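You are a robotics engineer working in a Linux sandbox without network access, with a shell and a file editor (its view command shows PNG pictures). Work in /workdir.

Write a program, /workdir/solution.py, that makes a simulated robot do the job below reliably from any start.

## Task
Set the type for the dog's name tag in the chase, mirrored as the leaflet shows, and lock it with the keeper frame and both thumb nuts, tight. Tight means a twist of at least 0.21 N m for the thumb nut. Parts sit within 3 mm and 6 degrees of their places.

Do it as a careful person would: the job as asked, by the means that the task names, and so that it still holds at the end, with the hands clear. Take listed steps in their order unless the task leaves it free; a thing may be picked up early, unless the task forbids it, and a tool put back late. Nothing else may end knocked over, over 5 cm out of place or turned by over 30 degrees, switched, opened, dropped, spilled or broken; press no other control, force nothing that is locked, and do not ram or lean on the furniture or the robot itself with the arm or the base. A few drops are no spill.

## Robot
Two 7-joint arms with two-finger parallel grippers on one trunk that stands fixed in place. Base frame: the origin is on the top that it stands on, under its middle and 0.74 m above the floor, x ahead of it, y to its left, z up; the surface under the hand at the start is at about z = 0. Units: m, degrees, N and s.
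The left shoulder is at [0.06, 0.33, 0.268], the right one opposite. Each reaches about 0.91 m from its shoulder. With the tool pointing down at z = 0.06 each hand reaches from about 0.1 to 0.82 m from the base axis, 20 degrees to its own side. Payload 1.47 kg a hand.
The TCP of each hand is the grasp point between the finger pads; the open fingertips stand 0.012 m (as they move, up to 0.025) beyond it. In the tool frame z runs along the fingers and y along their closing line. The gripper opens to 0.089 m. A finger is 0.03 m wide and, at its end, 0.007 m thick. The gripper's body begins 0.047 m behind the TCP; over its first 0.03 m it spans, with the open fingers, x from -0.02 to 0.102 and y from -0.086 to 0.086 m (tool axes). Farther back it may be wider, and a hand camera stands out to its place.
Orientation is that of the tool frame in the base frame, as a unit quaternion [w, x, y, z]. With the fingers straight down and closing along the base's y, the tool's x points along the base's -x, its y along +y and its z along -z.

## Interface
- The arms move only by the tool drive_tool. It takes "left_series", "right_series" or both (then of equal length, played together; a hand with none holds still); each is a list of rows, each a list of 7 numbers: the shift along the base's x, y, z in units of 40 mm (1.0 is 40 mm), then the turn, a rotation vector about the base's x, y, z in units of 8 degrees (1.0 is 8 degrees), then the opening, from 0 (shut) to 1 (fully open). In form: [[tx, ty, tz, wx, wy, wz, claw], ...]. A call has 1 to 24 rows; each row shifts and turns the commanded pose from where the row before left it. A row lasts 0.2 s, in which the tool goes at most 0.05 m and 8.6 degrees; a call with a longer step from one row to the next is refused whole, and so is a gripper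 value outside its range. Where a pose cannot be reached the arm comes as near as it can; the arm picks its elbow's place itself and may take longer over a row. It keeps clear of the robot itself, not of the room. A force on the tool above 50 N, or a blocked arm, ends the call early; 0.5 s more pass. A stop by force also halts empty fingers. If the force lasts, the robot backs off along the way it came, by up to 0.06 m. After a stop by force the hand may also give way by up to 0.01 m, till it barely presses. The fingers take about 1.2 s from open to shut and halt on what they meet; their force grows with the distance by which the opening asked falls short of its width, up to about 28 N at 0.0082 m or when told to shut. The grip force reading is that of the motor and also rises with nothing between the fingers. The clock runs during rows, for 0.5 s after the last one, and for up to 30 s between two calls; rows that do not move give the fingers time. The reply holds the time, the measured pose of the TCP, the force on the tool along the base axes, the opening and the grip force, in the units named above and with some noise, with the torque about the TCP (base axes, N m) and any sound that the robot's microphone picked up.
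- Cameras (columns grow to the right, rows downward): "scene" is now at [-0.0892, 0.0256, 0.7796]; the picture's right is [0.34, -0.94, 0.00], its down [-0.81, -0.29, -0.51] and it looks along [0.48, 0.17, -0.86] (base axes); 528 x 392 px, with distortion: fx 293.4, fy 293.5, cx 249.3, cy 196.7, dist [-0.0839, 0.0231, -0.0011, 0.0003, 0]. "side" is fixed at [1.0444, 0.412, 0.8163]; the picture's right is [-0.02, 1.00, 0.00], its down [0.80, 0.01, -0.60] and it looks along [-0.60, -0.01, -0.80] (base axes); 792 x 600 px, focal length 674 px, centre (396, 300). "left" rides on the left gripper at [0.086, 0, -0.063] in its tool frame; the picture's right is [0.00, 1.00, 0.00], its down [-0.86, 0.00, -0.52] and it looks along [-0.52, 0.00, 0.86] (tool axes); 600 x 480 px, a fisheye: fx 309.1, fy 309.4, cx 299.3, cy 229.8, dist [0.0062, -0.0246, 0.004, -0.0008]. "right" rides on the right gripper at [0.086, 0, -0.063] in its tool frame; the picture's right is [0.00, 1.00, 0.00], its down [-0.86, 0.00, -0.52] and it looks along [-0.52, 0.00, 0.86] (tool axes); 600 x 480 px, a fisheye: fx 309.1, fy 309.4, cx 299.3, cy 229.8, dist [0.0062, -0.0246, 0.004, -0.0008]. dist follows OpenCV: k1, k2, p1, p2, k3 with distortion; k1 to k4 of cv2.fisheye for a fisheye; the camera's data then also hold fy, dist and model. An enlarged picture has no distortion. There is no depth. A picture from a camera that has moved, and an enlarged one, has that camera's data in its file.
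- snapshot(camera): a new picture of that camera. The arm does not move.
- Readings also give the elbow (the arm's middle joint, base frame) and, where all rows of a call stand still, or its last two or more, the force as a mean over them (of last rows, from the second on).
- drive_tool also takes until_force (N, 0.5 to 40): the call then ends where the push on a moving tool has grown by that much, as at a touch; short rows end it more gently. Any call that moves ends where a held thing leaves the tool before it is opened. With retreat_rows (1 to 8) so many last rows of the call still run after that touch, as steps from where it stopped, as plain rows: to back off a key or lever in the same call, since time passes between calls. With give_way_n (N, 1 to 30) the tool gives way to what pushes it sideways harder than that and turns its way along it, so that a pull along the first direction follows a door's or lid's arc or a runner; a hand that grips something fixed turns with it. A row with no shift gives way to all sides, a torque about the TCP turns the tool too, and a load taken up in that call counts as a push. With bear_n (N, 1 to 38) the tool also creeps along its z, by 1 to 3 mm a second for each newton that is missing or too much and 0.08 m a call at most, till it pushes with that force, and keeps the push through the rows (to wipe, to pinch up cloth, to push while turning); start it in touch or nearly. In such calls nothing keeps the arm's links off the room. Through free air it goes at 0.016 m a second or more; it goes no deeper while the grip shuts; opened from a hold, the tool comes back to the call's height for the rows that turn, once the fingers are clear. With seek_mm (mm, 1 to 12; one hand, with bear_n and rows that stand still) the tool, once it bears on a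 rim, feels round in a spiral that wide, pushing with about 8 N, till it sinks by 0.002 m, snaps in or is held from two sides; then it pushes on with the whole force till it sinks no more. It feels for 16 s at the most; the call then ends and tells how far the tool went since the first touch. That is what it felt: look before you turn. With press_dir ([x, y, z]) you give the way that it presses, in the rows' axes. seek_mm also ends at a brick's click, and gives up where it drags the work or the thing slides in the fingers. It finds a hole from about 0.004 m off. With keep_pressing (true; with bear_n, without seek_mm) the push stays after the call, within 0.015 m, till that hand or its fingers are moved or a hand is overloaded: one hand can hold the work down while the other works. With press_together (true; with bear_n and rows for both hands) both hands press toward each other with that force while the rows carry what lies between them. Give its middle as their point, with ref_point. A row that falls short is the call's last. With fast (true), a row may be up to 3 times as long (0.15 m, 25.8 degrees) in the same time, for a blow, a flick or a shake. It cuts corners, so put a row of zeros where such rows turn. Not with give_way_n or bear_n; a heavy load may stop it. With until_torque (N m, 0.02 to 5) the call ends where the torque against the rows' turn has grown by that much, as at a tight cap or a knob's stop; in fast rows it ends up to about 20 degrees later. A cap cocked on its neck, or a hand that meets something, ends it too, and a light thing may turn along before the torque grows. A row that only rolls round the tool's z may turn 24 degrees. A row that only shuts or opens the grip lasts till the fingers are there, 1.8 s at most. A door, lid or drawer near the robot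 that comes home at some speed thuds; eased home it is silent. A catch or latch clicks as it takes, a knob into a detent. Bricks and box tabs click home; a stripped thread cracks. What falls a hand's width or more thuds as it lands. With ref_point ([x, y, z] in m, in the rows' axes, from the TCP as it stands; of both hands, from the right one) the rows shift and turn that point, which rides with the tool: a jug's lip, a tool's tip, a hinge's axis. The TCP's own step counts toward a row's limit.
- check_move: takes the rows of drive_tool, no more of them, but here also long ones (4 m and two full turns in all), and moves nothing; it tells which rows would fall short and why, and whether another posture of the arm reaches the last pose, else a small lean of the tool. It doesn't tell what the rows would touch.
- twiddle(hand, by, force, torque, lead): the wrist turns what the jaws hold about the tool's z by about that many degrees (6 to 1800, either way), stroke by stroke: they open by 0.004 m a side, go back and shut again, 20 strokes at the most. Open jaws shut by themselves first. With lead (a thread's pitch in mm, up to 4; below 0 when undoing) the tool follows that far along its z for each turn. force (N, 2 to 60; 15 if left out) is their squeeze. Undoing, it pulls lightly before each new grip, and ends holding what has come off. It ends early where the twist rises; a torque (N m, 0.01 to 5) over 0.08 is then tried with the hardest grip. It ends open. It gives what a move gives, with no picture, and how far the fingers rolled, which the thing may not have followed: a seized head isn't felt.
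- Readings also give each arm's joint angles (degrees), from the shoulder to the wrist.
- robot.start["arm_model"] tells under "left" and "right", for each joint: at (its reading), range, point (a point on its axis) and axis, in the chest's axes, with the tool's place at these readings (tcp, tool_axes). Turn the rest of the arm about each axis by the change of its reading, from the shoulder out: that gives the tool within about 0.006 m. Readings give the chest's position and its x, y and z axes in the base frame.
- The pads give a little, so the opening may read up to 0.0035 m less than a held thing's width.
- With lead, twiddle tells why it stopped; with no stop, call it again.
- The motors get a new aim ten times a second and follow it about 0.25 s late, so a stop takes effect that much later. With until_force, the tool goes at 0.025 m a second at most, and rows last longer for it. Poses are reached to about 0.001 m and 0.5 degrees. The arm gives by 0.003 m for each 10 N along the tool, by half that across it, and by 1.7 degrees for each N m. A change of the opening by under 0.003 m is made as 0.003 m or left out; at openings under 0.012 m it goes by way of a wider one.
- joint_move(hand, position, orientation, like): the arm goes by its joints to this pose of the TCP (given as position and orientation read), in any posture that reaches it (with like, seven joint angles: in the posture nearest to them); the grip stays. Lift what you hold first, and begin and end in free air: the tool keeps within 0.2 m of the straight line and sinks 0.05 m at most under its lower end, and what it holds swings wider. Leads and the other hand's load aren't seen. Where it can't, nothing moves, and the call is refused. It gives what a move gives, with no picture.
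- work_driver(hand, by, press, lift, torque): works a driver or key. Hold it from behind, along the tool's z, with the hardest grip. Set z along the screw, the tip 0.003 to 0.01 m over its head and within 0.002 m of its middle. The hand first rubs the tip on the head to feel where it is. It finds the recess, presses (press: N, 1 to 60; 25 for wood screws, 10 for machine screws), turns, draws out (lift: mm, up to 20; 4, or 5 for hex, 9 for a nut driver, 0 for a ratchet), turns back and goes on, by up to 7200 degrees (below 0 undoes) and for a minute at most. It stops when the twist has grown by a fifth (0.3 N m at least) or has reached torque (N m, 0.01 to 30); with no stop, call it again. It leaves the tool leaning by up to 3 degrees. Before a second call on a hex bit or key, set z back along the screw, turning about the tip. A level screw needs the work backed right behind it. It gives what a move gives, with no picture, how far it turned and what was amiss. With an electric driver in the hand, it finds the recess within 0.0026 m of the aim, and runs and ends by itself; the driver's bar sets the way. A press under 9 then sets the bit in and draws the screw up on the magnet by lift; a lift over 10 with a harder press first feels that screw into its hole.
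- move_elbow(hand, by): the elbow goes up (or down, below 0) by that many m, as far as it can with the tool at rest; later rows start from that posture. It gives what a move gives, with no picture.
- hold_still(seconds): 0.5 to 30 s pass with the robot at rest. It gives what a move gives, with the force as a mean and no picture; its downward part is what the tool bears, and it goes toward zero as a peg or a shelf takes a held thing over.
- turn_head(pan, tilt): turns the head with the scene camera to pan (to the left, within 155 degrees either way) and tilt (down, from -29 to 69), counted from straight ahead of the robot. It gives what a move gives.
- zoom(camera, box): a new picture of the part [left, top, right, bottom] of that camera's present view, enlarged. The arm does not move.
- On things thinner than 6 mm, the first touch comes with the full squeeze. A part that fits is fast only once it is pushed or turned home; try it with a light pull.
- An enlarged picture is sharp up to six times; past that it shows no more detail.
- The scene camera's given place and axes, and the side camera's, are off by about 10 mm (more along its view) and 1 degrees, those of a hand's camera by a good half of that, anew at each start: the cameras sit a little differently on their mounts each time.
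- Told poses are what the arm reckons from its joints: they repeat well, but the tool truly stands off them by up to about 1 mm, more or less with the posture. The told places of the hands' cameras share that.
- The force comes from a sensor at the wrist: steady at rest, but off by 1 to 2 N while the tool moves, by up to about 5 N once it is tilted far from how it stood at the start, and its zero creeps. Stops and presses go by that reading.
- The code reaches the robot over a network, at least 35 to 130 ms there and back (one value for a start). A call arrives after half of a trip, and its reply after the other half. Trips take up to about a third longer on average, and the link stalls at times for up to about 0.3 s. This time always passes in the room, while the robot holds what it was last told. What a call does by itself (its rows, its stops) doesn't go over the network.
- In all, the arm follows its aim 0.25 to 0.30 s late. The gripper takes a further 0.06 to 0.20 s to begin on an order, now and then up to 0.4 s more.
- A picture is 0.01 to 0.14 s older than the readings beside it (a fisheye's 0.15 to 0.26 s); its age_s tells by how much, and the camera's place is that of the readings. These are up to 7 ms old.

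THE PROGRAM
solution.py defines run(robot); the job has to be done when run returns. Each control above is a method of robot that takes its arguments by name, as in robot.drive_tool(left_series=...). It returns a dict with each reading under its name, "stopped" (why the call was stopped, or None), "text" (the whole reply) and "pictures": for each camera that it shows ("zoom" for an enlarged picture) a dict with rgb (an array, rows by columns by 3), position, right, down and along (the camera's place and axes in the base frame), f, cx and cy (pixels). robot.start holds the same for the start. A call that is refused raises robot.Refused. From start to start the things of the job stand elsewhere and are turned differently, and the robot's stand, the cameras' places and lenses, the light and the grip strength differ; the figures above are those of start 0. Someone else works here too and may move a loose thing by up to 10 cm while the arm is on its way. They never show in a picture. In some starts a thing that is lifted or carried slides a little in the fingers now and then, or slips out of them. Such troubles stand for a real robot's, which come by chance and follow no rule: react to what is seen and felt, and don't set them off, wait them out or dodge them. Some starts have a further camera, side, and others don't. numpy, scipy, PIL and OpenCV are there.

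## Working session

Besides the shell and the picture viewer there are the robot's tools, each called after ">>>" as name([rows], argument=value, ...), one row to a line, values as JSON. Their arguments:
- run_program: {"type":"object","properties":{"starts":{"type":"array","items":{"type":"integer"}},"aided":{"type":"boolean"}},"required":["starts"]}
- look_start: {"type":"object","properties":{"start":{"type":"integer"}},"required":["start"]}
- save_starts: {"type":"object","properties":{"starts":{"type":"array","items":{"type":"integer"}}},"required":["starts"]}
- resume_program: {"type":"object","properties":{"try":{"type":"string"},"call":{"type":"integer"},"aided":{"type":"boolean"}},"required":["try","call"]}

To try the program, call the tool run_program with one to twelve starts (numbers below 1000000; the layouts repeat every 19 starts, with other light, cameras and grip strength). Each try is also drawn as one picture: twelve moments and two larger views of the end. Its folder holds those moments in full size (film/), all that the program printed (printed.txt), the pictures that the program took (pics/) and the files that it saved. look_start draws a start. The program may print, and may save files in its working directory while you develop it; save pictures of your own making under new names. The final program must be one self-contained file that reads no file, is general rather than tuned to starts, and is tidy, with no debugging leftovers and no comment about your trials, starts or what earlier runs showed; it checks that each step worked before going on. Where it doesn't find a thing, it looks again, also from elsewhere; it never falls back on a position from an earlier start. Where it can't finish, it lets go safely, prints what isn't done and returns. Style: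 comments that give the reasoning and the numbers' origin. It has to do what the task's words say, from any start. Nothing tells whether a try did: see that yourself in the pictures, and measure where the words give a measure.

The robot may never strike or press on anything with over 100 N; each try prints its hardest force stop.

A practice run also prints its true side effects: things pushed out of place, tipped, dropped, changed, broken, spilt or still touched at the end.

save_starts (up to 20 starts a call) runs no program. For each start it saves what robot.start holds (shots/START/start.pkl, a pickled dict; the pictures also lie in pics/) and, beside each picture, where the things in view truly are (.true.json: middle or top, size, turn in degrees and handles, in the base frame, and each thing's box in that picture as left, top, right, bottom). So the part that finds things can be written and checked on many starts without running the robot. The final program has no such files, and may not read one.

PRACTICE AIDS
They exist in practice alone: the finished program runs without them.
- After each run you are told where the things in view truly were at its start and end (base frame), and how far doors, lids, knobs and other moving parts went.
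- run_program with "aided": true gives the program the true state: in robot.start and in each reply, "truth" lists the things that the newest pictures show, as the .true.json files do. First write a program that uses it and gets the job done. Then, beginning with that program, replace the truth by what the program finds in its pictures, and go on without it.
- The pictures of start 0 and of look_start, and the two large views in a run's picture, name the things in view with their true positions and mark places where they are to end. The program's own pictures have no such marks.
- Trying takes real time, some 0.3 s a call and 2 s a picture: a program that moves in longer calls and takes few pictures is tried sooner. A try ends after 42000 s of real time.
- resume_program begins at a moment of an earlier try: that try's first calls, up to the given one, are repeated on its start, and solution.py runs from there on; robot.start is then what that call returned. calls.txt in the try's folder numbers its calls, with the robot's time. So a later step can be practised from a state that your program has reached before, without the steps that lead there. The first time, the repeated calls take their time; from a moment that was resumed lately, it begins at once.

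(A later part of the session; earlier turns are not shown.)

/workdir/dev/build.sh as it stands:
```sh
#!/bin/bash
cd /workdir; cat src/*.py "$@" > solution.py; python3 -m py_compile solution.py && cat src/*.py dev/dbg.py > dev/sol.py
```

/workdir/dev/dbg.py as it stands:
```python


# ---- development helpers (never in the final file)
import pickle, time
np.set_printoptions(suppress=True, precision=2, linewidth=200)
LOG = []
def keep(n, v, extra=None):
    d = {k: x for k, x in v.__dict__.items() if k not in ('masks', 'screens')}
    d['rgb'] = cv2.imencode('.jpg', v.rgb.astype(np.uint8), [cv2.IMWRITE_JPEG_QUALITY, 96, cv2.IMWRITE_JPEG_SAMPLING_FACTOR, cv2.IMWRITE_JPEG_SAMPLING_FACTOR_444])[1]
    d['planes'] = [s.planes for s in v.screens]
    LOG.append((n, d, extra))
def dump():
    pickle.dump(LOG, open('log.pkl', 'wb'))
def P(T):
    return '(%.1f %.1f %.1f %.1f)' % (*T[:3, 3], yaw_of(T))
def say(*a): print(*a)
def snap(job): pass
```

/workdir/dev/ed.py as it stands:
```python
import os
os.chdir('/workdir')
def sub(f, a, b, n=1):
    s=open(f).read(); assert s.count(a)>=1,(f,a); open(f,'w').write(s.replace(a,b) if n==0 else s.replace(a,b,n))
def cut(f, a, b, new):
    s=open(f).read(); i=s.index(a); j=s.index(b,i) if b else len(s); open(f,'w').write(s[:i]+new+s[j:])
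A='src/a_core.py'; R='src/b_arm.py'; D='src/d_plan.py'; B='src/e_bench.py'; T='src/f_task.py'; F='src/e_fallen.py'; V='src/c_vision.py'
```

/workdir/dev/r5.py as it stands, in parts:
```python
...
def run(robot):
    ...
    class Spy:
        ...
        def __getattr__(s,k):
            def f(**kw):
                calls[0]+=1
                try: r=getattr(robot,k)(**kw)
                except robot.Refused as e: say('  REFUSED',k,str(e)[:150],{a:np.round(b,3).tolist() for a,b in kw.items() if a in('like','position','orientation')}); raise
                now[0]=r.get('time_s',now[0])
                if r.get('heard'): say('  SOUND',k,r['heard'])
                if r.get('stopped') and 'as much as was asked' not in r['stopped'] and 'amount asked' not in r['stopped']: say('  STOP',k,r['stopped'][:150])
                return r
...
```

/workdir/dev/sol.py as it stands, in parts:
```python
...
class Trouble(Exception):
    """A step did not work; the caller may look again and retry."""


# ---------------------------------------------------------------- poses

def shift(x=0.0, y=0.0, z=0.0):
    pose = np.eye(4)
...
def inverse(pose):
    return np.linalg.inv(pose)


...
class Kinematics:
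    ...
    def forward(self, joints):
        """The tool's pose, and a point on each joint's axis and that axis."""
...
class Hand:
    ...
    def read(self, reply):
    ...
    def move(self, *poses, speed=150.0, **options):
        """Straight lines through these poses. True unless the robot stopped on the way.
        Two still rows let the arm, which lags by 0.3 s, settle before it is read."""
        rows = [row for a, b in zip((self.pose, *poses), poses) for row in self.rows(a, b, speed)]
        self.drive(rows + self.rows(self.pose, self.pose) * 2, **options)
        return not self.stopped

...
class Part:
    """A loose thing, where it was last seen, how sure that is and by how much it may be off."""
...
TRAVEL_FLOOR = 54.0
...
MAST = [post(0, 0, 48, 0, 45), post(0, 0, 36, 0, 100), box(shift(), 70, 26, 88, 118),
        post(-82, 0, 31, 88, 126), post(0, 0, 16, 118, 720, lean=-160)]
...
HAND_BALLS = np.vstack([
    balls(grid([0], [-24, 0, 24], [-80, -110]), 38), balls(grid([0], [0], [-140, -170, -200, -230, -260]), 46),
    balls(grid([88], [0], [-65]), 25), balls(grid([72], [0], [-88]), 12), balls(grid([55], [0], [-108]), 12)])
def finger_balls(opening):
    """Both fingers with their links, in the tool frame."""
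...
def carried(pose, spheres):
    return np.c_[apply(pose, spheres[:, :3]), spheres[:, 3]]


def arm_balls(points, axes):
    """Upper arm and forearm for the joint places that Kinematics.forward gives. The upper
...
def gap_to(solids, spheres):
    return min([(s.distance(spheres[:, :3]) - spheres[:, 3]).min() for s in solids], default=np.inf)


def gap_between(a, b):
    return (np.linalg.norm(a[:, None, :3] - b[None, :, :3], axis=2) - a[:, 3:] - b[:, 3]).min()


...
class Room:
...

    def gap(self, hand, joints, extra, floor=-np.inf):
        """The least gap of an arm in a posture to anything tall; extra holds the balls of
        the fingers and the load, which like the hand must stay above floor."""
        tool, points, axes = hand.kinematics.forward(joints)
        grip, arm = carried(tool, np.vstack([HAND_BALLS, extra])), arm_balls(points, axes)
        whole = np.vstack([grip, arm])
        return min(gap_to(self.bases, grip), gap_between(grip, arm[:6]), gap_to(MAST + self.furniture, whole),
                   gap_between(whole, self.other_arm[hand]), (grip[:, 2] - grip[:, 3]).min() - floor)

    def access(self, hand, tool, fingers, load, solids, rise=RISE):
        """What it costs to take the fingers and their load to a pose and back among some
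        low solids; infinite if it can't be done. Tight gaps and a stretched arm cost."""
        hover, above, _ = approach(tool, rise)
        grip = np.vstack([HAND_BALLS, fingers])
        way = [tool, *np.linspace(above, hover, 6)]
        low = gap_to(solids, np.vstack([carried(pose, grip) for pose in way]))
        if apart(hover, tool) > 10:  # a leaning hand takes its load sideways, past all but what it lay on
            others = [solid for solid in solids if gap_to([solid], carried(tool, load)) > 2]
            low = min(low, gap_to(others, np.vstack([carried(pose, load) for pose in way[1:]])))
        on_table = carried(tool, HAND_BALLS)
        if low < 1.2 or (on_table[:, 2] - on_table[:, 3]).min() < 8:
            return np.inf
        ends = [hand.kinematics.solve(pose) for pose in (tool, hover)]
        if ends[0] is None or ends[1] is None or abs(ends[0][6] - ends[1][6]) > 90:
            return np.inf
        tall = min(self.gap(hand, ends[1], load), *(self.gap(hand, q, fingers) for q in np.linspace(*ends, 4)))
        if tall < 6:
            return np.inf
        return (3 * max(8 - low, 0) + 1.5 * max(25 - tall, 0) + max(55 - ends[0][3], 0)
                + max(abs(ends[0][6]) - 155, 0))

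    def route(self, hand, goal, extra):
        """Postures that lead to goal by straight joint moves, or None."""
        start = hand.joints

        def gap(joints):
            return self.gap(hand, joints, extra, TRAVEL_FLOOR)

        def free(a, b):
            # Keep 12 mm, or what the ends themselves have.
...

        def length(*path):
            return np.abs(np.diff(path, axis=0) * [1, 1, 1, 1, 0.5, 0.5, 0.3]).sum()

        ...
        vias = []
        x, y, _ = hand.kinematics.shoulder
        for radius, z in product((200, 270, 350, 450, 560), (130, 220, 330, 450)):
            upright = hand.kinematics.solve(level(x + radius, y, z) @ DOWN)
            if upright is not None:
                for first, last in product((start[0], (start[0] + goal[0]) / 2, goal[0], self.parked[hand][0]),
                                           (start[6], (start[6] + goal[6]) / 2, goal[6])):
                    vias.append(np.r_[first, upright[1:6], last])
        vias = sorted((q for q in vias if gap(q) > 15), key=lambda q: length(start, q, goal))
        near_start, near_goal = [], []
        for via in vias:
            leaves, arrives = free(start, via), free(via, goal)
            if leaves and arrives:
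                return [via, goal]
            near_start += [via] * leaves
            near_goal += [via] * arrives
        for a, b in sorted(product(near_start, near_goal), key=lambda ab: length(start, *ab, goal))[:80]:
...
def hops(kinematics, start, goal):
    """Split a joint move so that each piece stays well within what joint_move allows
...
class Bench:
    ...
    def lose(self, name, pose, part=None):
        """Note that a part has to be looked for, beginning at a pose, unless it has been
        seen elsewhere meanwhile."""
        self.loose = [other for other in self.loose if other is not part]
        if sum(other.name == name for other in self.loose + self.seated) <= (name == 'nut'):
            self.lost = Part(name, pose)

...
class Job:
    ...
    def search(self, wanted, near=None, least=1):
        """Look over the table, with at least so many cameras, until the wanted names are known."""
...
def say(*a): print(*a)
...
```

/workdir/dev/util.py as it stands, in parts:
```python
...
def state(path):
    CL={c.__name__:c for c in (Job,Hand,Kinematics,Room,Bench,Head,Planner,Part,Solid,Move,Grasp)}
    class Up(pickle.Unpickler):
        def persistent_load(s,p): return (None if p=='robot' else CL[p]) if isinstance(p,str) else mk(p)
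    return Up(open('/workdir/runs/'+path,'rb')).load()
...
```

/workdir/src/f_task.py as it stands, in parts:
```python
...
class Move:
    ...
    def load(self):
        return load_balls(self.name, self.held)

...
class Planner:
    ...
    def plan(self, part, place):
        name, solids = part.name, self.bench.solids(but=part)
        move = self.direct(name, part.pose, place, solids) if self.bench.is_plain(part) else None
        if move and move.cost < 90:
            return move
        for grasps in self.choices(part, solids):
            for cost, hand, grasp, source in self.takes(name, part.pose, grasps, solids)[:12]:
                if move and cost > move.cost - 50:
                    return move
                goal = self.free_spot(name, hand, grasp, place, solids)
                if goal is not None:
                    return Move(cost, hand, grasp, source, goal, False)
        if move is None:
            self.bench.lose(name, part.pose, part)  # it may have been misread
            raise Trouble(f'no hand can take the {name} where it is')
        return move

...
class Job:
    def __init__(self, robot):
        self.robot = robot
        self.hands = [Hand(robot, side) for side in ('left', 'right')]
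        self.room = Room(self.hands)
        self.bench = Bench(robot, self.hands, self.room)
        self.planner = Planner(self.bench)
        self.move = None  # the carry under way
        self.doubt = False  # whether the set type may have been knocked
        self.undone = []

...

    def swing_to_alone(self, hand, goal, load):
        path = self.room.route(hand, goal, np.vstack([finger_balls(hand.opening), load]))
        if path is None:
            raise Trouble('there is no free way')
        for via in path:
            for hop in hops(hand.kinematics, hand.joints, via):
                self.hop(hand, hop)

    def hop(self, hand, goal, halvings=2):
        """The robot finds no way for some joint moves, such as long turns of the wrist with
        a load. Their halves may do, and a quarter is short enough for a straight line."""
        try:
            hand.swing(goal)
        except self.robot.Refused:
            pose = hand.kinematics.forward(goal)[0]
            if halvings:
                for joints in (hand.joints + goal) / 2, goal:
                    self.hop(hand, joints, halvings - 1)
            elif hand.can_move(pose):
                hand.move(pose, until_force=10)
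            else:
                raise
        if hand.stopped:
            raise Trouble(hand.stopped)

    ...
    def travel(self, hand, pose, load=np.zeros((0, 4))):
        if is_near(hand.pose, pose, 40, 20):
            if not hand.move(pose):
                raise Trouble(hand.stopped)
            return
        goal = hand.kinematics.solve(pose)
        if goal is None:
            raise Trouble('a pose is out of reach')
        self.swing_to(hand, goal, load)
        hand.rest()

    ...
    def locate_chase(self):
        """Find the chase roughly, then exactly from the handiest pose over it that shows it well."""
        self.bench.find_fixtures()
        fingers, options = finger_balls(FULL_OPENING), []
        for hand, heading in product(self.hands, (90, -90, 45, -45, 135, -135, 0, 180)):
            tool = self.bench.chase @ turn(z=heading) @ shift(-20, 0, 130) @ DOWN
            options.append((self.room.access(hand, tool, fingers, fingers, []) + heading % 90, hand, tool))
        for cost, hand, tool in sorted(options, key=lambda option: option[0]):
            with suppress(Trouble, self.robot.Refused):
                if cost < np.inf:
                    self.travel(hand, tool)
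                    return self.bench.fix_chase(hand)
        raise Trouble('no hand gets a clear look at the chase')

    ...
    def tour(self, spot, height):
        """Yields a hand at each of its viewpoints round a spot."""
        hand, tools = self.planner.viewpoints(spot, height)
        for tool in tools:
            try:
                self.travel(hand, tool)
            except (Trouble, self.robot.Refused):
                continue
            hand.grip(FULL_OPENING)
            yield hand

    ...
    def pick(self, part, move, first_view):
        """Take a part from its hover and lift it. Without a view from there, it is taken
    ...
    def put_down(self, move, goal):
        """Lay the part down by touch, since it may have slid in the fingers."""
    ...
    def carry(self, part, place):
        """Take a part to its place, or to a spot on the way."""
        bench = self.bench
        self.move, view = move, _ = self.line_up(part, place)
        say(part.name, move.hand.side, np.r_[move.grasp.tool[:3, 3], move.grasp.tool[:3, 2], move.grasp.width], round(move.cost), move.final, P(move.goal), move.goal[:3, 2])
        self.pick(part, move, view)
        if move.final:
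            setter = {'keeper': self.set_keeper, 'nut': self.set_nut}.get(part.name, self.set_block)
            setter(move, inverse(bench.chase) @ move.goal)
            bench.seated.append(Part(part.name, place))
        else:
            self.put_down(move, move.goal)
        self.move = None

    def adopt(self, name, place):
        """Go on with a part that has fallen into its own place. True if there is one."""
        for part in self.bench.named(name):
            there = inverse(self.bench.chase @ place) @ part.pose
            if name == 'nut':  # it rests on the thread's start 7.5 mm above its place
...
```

>>> resume_program(try="047_start73", call=192)

```text
start 73: the program ran to its end; ended at 183 s after 3 calls; force stops 0; side effects: none; picture: runs/048_start73/film.png
truly, at the start (base frame, m): paw block middle [0.334, -0.08, 0.018], turned -127.0 degrees; letter m block middle [0.188, 0.018, 0.018], turned 21.0 degrees; letter a block middle [0.235, -0.062, 0.018], turned 70.0 degrees; letter p block middle [-0.028, 0.112, 0.018], turned -116.0 degrees; letter l block middle [0.296, -0.144, 0.018], turned 33.0 degrees; letter e block middle [0.005, -0.173, 0.018], turned 108.0 degrees; bone block middle [0.12, 0.03, 0.018], turned -150.0 degrees; keeper frame middle [0.561, -0.331, 0.016], turned -53.0 degrees; thumb nut middle [0.427, -0.139, 0.007], turned -132.0 degrees; thumb nut middle [0.404, -0.234, 0.007], turned -164.0 degrees; leaflet middle [0.492, 0.054, 0.133], turned -39.0 degrees; frame rest middle [0.561, -0.331, 0.006], turned -53.0 degrees; leather name tag middle [0.178, 0.235, 0.002], turned -39.0 degrees; letter t block middle [0.099, 0.081, 0.018], turned -43.0 degrees
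truly, at the end (base frame, m): paw block middle [0.334, -0.08, 0.018], turned -127.0 degrees; letter m block middle [0.188, 0.018, 0.018], turned 21.0 degrees; letter a block middle [0.235, -0.062, 0.018], turned 70.0 degrees; letter p block middle [-0.028, 0.112, 0.018], turned -116.0 degrees; letter l block middle [0.296, -0.144, 0.018], turned 33.0 degrees; letter e block middle [0.005, -0.174, 0.018], turned 108.0 degrees; bone block middle [0.21, -0.164, 0.03], turned 135.0 degrees; keeper frame middle [0.561, -0.331, 0.016], turned -53.0 degrees; thumb nut middle [0.427, -0.139, 0.007], turned -132.0 degrees; thumb nut middle [0.404, -0.234, 0.007], turned -164.0 degrees; letter t block middle [0.099, 0.081, 0.018], turned -43.0 degrees; leaflet middle [0.492, 0.054, 0.133], turned -39.0 degrees; frame rest middle [0.561, -0.331, 0.006], turned -53.0 degrees; leather name tag middle [0.178, 0.235, 0.002], turned -39.0 degrees
[  80.9   15.3    2.4  120.6   27.9   44.2 -104.7] (63.0 -180.6 108.3 -168.0) [-0.33 -0.1  -0.94]
(103.7 -194.2 114.5 -172.9) [-0.24 -0.06 -0.97]
every row is in reach
every row is in reach
23.290997997474875
23.545272447854714
19.917062404406863
17.321776764046135
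True [ 71.5  17.9  -0.2 109.4  -7.   51.2  70.7] (251.0 -178.0 140.7 -5.0) None
```

```bash
cd /workdir; sed -i 's/except robot.Refused as e: say(/except robot.Refused as e: calls[0]-=1; say(/' dev/r5.py; grep -c "calls\[0\]-=1" dev/r5.py
```

```text
1
```

>>> resume_program(try="047_start73", call=183)

```text
start 73: the program ran to its end; ended at 162 s after 3 calls; force stops 0; side effects: die type e is still touched; picture: runs/049_start73/film.png
truly, at the start (base frame, m): paw block middle [0.334, -0.08, 0.018], turned -127.0 degrees; letter m block middle [0.188, 0.018, 0.018], turned 21.0 degrees; letter a block middle [0.235, -0.062, 0.018], turned 70.0 degrees; letter p block middle [-0.028, 0.112, 0.018], turned -116.0 degrees; letter l block middle [0.296, -0.144, 0.018], turned 33.0 degrees; letter e block middle [0.005, -0.173, 0.018], turned 108.0 degrees; bone block middle [0.12, 0.03, 0.018], turned -150.0 degrees; keeper frame middle [0.561, -0.331, 0.016], turned -53.0 degrees; thumb nut middle [0.427, -0.139, 0.007], turned -132.0 degrees; thumb nut middle [0.404, -0.234, 0.007], turned -164.0 degrees; leaflet middle [0.492, 0.054, 0.133], turned -39.0 degrees; frame rest middle [0.561, -0.331, 0.006], turned -53.0 degrees; leather name tag middle [0.178, 0.235, 0.002], turned -39.0 degrees; letter t block middle [0.099, 0.081, 0.018], turned -43.0 degrees
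truly, at the end (base frame, m): paw block middle [0.334, -0.08, 0.018], turned -127.0 degrees; letter m block middle [0.188, 0.018, 0.018], turned 21.0 degrees; letter a block middle [0.235, -0.062, 0.018], turned 70.0 degrees; letter p block middle [-0.028, 0.112, 0.018], turned -116.0 degrees; letter l block middle [0.296, -0.144, 0.018], turned 33.0 degrees; letter e block middle [0.091, -0.19, 0.089], turned 99.0 degrees; bone block middle [0.21, -0.164, 0.03], turned 135.0 degrees; keeper frame middle [0.561, -0.331, 0.016], turned -53.0 degrees; thumb nut middle [0.427, -0.139, 0.007], turned -132.0 degrees; thumb nut middle [0.404, -0.234, 0.007], turned -164.0 degrees; letter t block middle [0.099, 0.081, 0.018], turned -43.0 degrees; leather name tag middle [0.178, 0.235, 0.002], turned -39.0 degrees
[  80.9   15.3    2.4  120.6   27.9   44.2 -104.7] (63.0 -180.6 108.3 -168.0) [-0.33 -0.1  -0.94]
(103.7 -194.2 114.5 -172.9) [-0.24 -0.06 -0.97]
left hand would fall short: row 1 (row 1: the arm would meet the other arm; short by 0.015 m and 3.0 degrees; no clear posture reaches the last pose from here; it does with the tool turned by [-14.0, -2.0, 4.0] degrees about the base axes)
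left hand would fall short: row 2 (row 2: the arm would meet the other arm; short by 0.015 m and 3.0 degrees; no clear posture reaches the last pose from here; it does with the tool turned by [-14.0, -2.0, 4.0] degrees about the base axes)
23.290997997474875
23.545272447854714
19.917062404406863
17.321776764046135
True [  78.2   17.     3.2  116.8   21.7   46.4 -104.8] (89.8 -190.1 112.4 -171.2) None
```

```bash
cd /workdir/dev; cat > refused.py <<'E'
from util import *
import re,os
for f in sorted(glob.glob('/workdir/runs/04[0-7]_*/say.txt')):
    d=os.path.dirname(f); seen=set()
    S=sorted(glob.glob(d+'/state_*.pkl'))
    if not S: continue
    j=None
    for l in open(f):
        if 'REFUSED' not in l: continue
        like=np.array(eval(re.search(r"'like': (\[.*?\])",l).group(1))); pos=np.array(eval(re.search(r"'position': (\[.*?\])",l).group(1)))*1000
        key=tuple(np.round(like/3))
        if key in seen: continue
        seen.add(key); j=j or state(os.path.relpath(S[0],'/workdir/runs'))
        h=min(j.hands,key=lambda h:np.linalg.norm(h.kinematics.forward(like)[0][:3,3]-pos)); r=j.room
        tool,points,axes=h.kinematics.forward(like); grip,arm=carried(tool,np.vstack([HAND_BALLS,finger_balls(40)])),arm_balls(points,axes); whole=np.vstack([grip,arm])
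        print(os.path.basename(d),l.split(']')[0],h.side,pos,'bases %.0f self %.0f mast %.0f other %.0f'%(gap_to(r.bases,grip),gap_between(grip,arm[:6]),gap_to(MAST,whole),gap_between(whole,r.other_arm[h])),like[[3,4,6]].round())
E
python3 refused.py
```

```text
040_start39 [1708 2554s L180 right [ 164. -280.  200.] bases 19 self 17 mast 170 other 429 [171.   0.  26.]
043_start49 [524 877s L111 left [ 189. -226.  125.] bases 15 self 319 mast 150 other 41 [101.  -0. -43.]
043_start49 [557 942s L116 left [ 174. -262.  125.] bases 20 self 321 mast 144 other 16 [  91.   -0. -131.]
043_start54 [234 296s L34 left [   5. -164.  101.] bases 78 self 312 mast 17 other 8 [ 121.    0. -156.]
043_start54 [239 300s L34 left [   5. -164.  101.] bases 12 self 312 mast 17 other 8 [121.   0.  24.]
043_start54 [240 300s L34 left [  20. -159.  104.] bases 60 self 312 mast 22 other 9 [122.  -1. -42.]
043_start54 [241 300s L34 left [  27. -157.  107.] bases 52 self 313 mast 26 other 9 [122.  -1. -75.]
043_start54 [254 318s L38 left [ 206. -210.  130.] bases 56 self 319 mast 118 other 44 [ 103.    0. -104.]
043_start54 [255 318s L38 left [ 106. -195.  115.] bases 37 self 314 mast 91 other 16 [ 115.   18. -104.]
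045_start57 [735 1090s L227 right [269. 308.  93.] bases 76 self 308 mast 145 other 44 [  89.  -12. -143.]
045_start58 [327 366s L74 left [128. 142. 130.] bases 60 self 76 mast 52 other 306 [ 175.   -0. -146.]
045_start58 [328 366s L74 left [ 44.  89. 122.] bases 99 self 115 mast 27 other 255 [ 170.    1. -146.]
045_start63 [901 1319s L175 left [ 25. 480. 181.] bases 27 self 33 mast 28 other 269 [173. -23. -63.]
045_start63 [907 1322s L175 left [ 24. 480. 181.] bases 27 self 33 mast 28 other 269 [173. -23. 117.]
047_start72 [254 300s L51 left [314. 238. 600.] bases 276 self 217 mast 170 other 321 [63. -0. -0.]
047_start72 [1073 1405s L233 right [ 180. -240.  200.] bases 20 self 17 mast 139 other 401 [ 169.   -0. -143.]
047_start72 [1383 2091s L345 left [ 25. 480. 181.] bases 27 self 33 mast 28 other 268 [173. -23. -63.]
047_start72 [1393 2102s L346 left [ 24. 480. 181.] bases 27 self 33 mast 28 other 268 [173. -23. 117.]
047_start73 [166 136s L16 left [   4. -163.  101.] bases 80 self 312 mast 16 other 9 [ 121.   -0. -156.]
047_start73 [172 141s L16 left [   4. -163.  101.] bases 14 self 312 mast 16 other 9 [121.  -0.  24.]
047_start73 [173 141s L16 left [  18. -159.  105.] bases 61 self 312 mast 20 other 10 [122.  -1. -42.]
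047_start73 [174 141s L16 left [  25. -156.  107.] bases 53 self 313 mast 24 other 9 [122.  -1. -75.]
047_start73 [188 160s L20 left [ 202. -212.  130.] bases 54 self 319 mast 115 other 41 [ 104.   -0. -105.]
047_start73 [189 160s L20 left [ 104. -194.  114.] bases 37 self 314 mast 91 other 17 [ 115.   18. -105.]
047_start76 [277 314s L62 left [454. 181.  87.] bases 311 self 267 mast 170 other 423 [  98.   40. -154.]
047_start76 [525 737s L142 right [269. 307.  92.] bases 78 self 308 mast 144 other 45 [  89.  -11. -144.]
047_start76 [526 737s L142 right [226. 265. 112.] bases 18 self 314 mast 163 other 43 [ 96.  -6. -63.]
```

```bash
cd /workdir/dev && python3 - <<'E'
from ed import *
sub(A,'''    """A step did not work; the caller may look again and retry."""
''','''    """A step did not work; the caller may look again and retry."""


class NoWay(Trouble):
    """An arm cannot get to a pose from where it is."""
''')
cut(D,"    def gap(self, hand, joints, extra, floor","    def access(",'''    def gaps(self, hand, joints, extra):
        """For an arm in a posture, the least gap to anything tall and the height over all that
        is low; extra holds the balls of the fingers and the load."""
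        tool, points, axes = hand.kinematics.forward(joints)
        grip, arm = carried(tool, np.vstack([HAND_BALLS, extra])), arm_balls(points, axes)
        whole = np.vstack([grip, arm])
        tall = min(gap_to(self.bases, grip), gap_between(grip, arm[:6]), gap_to(MAST + self.furniture, whole),
                   gap_between(whole, self.other_arm[hand]))
        return np.array([tall, (grip[:, 2] - grip[:, 3]).min() - TRAVEL_FLOOR])

    def gap(self, hand, joints, extra):
        return self.gaps(hand, joints, extra)[0]

''')
cut(D,"    def route(self","        def length(",'''    def route(self, hand, goal, extra, room):
        """Postures that lead to goal by straight joint moves, or None. They keep so much
        room to what is tall and 12 mm to what is low, or what their ends have."""
        start = hand.joints

        def gaps(joints):
            return self.gaps(hand, joints, extra)

        def free(a, b):
            need = np.min([[room, 12], gaps(a) - 1.5, gaps(b) - 1.5], 0)
            count = int(np.abs((b - a) * [2, 2, 2, 2, 1, 1, 0.5]).max() / 5) + 3
            return all((gaps(q) >= need).all() for q in np.linspace(a, b, count)[1:-1])

''')
sub(D,"if gap(q) > 15), key","if (gaps(q) > [room + 3, 15]).all()), key")
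cut(T,"    def swing_to_alone(","    def hop(",'''    def swing_to_alone(self, hand, goal, load):
        """The robot refuses to come within about 20 mm of itself. If it turns a way down,
        one with more room is tried; if there is none, one with less."""
        for room in (25, 50, 7):
            path = self.room.route(hand, goal, np.vstack([finger_balls(hand.opening), load]), room)
            say('  route', room, path and len(path))
            if path is not None:
                with suppress(self.robot.Refused):
                    for via in path:
                        for hop in hops(hand.kinematics, hand.joints, via):
                            self.hop(hand, hop)
                    return
        raise NoWay('there is no free way')

''')
sub(T,"            raise Trouble('a pose is out of reach')","            raise NoWay('a pose is out of reach')")
sub(T,"""                except self.robot.Refused:
                    self.planner.barred""","""                except NoWay:
                    self.planner.barred""")
sub(T,"            with suppress(Trouble, self.robot.Refused):\n                if cost <","            with suppress(Trouble):\n                if cost <")
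sub(T,"""            except (Trouble, self.robot.Refused):
                continue""","""            except Trouble:
                continue""")
cut(T,"        self.pick(part, move, view)\n","        self.move = None\n\n    def adopt",'''        self.pick(part, move, view)
        try:
            if move.final:
                setter = {'keeper': self.set_keeper, 'nut': self.set_nut}.get(part.name, self.set_block)
                setter(move, inverse(bench.chase) @ move.goal)
                bench.seated.append(Part(part.name, place))
            else:
                self.put_down(move, move.goal)
        except NoWay:  # so that the next plan is another one
            ends = [move.source] if move.final else [move.source, move.goal]
            self.planner.barred += [(move.hand, pose @ move.grasp.tool) for pose in ends]
            raise
''')
sub(T,"""            self.bench.lose(name, part.pose, part)  # it may have been misread
""","""            self.barred.clear()  # what failed once is better than nothing
            self.bench.lose(name, part.pose, part)  # it may have been misread
""")
E
grep -n "Refused\|swing_to(" ../src/f_task.py; cat plan_all.py | head -50
```

```text
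166:    def swing_to(self, hand, goal, load=np.zeros((0, 4))):
180:                with suppress(self.robot.Refused):
192:        except self.robot.Refused:
215:        self.swing_to(hand, goal, load)
251:                self.swing_to(self.hands[-1], self.room.parked[self.hands[-1]])
257:                    self.swing_to(hand, goal)
693:            except (Trouble, self.robot.Refused, ValueError) as trouble:  # the last from a fit with too few edges
706:            self.swing_to(hand, self.room.parked[hand])
713:            except (Trouble, self.robot.Refused) as trouble:
724:    except (Trouble, robot.Refused) as trouble:
from setup_ import *
for s in map(int,sys.argv[1:]):
    H,room,b=setup(s)
    out=f'== {s} start gaps'
    for h in H:
        T=h.kinematics.forward(h.start)[0]; q=h.start
        if T[2,3]<340 and abs(q[2])<15:
            q1=h.kinematics.solve(shift(z=340-T[2,3])@T); q=q if q1 is None else q1
        def g(q):
            t,p,a=h.kinematics.forward(q); B=np.vstack([arm_balls(p,a),carried(t,np.vstack([HAND_BALLS,finger_balls(88)]))]); return gap_to([easel(b.leaflet,0)],B),gap_to(room.furniture[1:],B)
        out+=' %s'%np.min([g(x) for x in np.linspace(q,room.parked[h],15)],0).round()
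        h.joints=room.parked[h]; h.pose=h.kinematics.forward(h.joints)[0]
    pl=Planner(b); t=time.time()
    for name,place in STEPS:
        for k in range(3):
            part=min(b.named(name),key=lambda p:apart(p.pose,b.chase@place))
            try: m=pl.plan(part,place)
            except Trouble as e: out+=f'\n  FAIL {name} {P(part.pose)}'; b.loose.remove(part); break
            h=m.hand; rs=''
            for o in H:
                if o is not h and o.joints is not room.parked[o]:
                    r=room.route(o,room.parked[o],finger_balls(40)); rs+='p'+('X' if r is None else str(len(r))); o.joints=room.parked[o]
            for T,load in((approach(m.source@m.grasp.tool,pick_rise(name))[0],m.grasp.fingers),(approach(m.goal@m.grasp.tool)[0],np.vstack([m.grasp.fingers,m.grasp.load]))):
                q=h.kinematics.solve(T); r=room.route(h,q,load); rs+='X' if r is None else str(len(r)); h.joints=q
            out+=f' | {name} {h.side[0]} {m.cost:.0f} r{rs}'+('' if m.final else '->')
            b.loose.remove(part)
            if m.final: b.seated.append(Part(name,place)); break
            b.loose.append(Part(name,m.goal))
    print(out,f'{time.time()-t:.0f}s',flush=True)
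```

```bash
cd /workdir; echo '{}' > dev/cfg.json; dev/build.sh dev/dbg.py dev/r5.py; cd dev; python3 - <<'E'
s=open('plan_all.py').read()
s=s.replace("r=room.route(o,room.parked[o],finger_balls(40)); rs+='p'+('X' if r is None else str(len(r)))","rs+='p'+rt(room,o,room.parked[o],finger_balls(40))")
s=s.replace("r=room.route(h,q,load); rs+='X' if r is None else str(len(r))","rs+=rt(room,h,q,load)")
s=s.replace("for s in map","""def rt(room,h,q,load):
    for k,c in ((25,''),(7,'n')):
        r=room.route(h,q,load,k)
        if r is not None: return c+str(len(r))
    return 'X'
for s in map""",1)
open('plan_all.py','w').write(s)
E
export OMP_NUM_THREADS=1; (python3 plan_all.py $(seq 0 2 18) > /tmp/p1.txt 2>&1 & python3 plan_all.py $(seq 1 2 18) > /tmp/p2.txt 2>&1; wait; cat /tmp/p[12].txt | sed 's/start gaps[^|]*//' | cut -c1-260)
```

```text
== 0 | bone l 42 r11 | E l 38 r11 | L l 39 r11 | P l 38 r11 | A l 38 r11 | M l 16 r11-> | M r 37 rp121 | paw l 37 rp111 | keeper l 34 r11 | nut l 31 r11 | nut r 16 rp112-> | nut r 31 r11 10s
== 2 | bone l 29 r11 | E l 16 r11-> | E r 38 rp121 | L l 66 rp111 | P l 53 r11 | A l 38 r11 | M l 37 r11 | paw l 37 r11 | keeper l 54 r11 | nut l 31 r11 | nut r 21 rp112-> | nut r 31 r21 11s
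== 4 | bone l 29 r11 | E l 38 r11 | L l 39 r11 | P l 38 r11 | A l 38 r11 | M l 37 r11 | paw l 37 r11 | keeper l 36 r11-> | keeper l 34 r11 | nut l 31 r11 | nut r 31 rp111 3s
== 6 | bone r 53 r11 | E r 38 r11 | L l 39 rp111 | P l 8 r23-> | P l 38 r11 | A l 38 r11 | M l 37 r11 | paw l 37 r11 | keeper r 34 rp111 | nut l 31 rp111 | nut r 31 rp111 10s
== 8 | bone l 29 r21 | E l 45 r11 | L l 39 r11 | P r 38 rp111 | A l 38 rp111 | M r 37 rp111 | paw r 60 r11 | keeper r 35 r11 | nut l 31 rp111 | nut r 31 rp111 2s
== 10 | bone r 23 r11-> | bone l 29 rp121 | E r 38 rp111 | L r 39 r11 | P r 38 r11 | A l 38 rp111 | M r 44 rp112 | paw r 37 r11 | keeper r 34 r11 | nut l 31 rp111 | nut l 31 r11 6s
== 12 | bone l 29 r11 | E l 16 r11-> | E l 38 r11 | L l 39 r11 | P l 38 r11 | A l 38 r11 | M l 37 r11 | paw r 37 rp111 | keeper r 34 r11 | nut l 31 rp111 | nut r 31 rp111 4s
== 14 | bone r 41 r11 | E l 38 rp111 | L l 21 r11-> | L r 39 rp111 | P l 38 rp111 | A r 38 rp111 | M r 37 r11 | paw r 37 r11 | keeper l 29 rp111-> | keeper r 34 rp111 | nut l 31 rp111 | nut r 34 rp111-> | nut r 37 r11 8s
== 16 | bone r 18 r12-> | bone l 29 rp111 | E l 63 r22 | L l 39 r11 | P l 20 r22-> | P l 38 r11 | A l 38 r11 | M l 37 r11 | paw l 37 r11 | keeper r 8 rp111-> | keeper l 34 rp111 | nut l 31 r11 | nut l 31 r11 15s
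== 18 | bone l 29 r11 | E l 38 r11 | L r 39 rp111 | P l 23 rp112-> | P l 38 r11 | A r 38 rp111 | M r 37 r11 | paw r 37 r11 | keeper r 34 r11 | nut r 31 r11 | nut r 31 r11 3s
== 1 | bone l 16 r12-> | bone l 29 r11 | E l 42 r22-> | E l 38 r11 | L l 16 r12-> | L l 39 r11 | P l 66 r33 | A l 38 r11 | M l 50 r22-> | M l 37 r11 | paw l 37 r11 | keeper r 8 rp112-> | keeper l 34 rp211 | nut l 31 r11 | nut l 31 r11 27s
== 3 | bone l 29 r11 | E l 38 r11 | L l 39 r11 | P l 38 r11 | A l 38 r11 | M l 37 r11 | paw l 37 r11 | keeper l 34 r11 | nut l 31 r11 | nut r 38 rp121-> | nut r 31 r21 10s
== 5 | bone l 16 r22-> | bone l 29 r11 | E l 30 r12-> | E l 38 r11 | L l 44 r11 | P r 38 rp122 | A l 55 rp111 | M l 37 r11 | paw r 45 rp122 | keeper r 8 r11-> | keeper l 34 rp111 | nut l 31 r11 | nut r 31 rp111 14s
== 7 | bone l 29 r11 | E l 38 r11 | L l 39 r11 | P l 38 r11 | A l 38 r11 | M l 43 r11 | paw l 37 r11 | keeper r 35 rp111 | nut l 31 rp111 | nut l 31 r11 2s
== 9 | bone l 29 r11 | E l 38 r11 | L r 39 rp111 | P l 16 rp111-> | P l 38 r11 | A l 38 r11 | M l 37 r11 | paw l 37 r11 | keeper l 36 r12 | nut l 31 r11 | nut r 31 rp111 3s
== 11 | bone l 29 r11 | E l 39 r11 | L l 18 r11-> | L l 39 r21 | P l 38 r11 | A r 38 rp122 | M l 37 rp111 | paw r 45 rp122 | keeper r 34 r11 | nut l 31 rp111 | nut r 31 rp111 5s
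== 13 | bone l 29 r11 | E l 10 r11-> | E l 38 r11 | L l 39 r11 | P l 43 r11 | A l 38 r11 | M r 37 rp111 | paw l 37 rp111 | keeper r 34 rp111 | nut l 31 rp111 | nut r 31 rp111 3s
== 15 | bone r 29 r11 | E r 62 r22 | L l 39 rp111 | P l 38 r11 | A l 53 r11 | M l 37 r11 | paw l 16 r22-> | paw l 37 r11 | keeper r 34 rp111 | nut l 31 rp121 | nut r 31 rp122 6s
== 17 | bone r 56 r11 | E r 38 r22 | L l 39 rp111 | P l 38 r11 | A l 38 r11 | M r 50 rp111 | paw l 27 rp111-> | paw l 37 r11 | keeper r 34 rp111 | nut l 31 rp111 | nut r 31 rp111 3s
```

```bash
cd /workdir; sed -n 713,718p runs/047_start72/calls.txt; echo '{"resume":"/workdir/runs/047_start72/state_716.pkl"}' > dev/cfg.json
```

```text
713 1153.9 s snapshot
714 1156.0 s drive_tool
715 1158.8 s joint_move
716 1160.7 s drive_tool
717 1162.2 s joint_move
718 1163.2 s drive_tool
```

```bash
cd /workdir && cat dev/cfg.json && wc -l src/*.py solution.py && ls runs | tail -15
```

```text
{"resume":"/workdir/runs/047_start72/state_716.pkl"}
   256 src/a_core.py
   203 src/b_arm.py
   300 src/c_vision.py
   290 src/d_plan.py
   240 src/e_bench.py
   308 src/e_fallen.py
   732 src/f_task.py
  2420 solution.py
  4749 total
046_start63
047_start68
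047_start69
047_start70
047_start71
047_start72
047_start73
047_start74
047_start75
047_start76
047_start77
047_start78
047_start79
048_start73
049_start73
```

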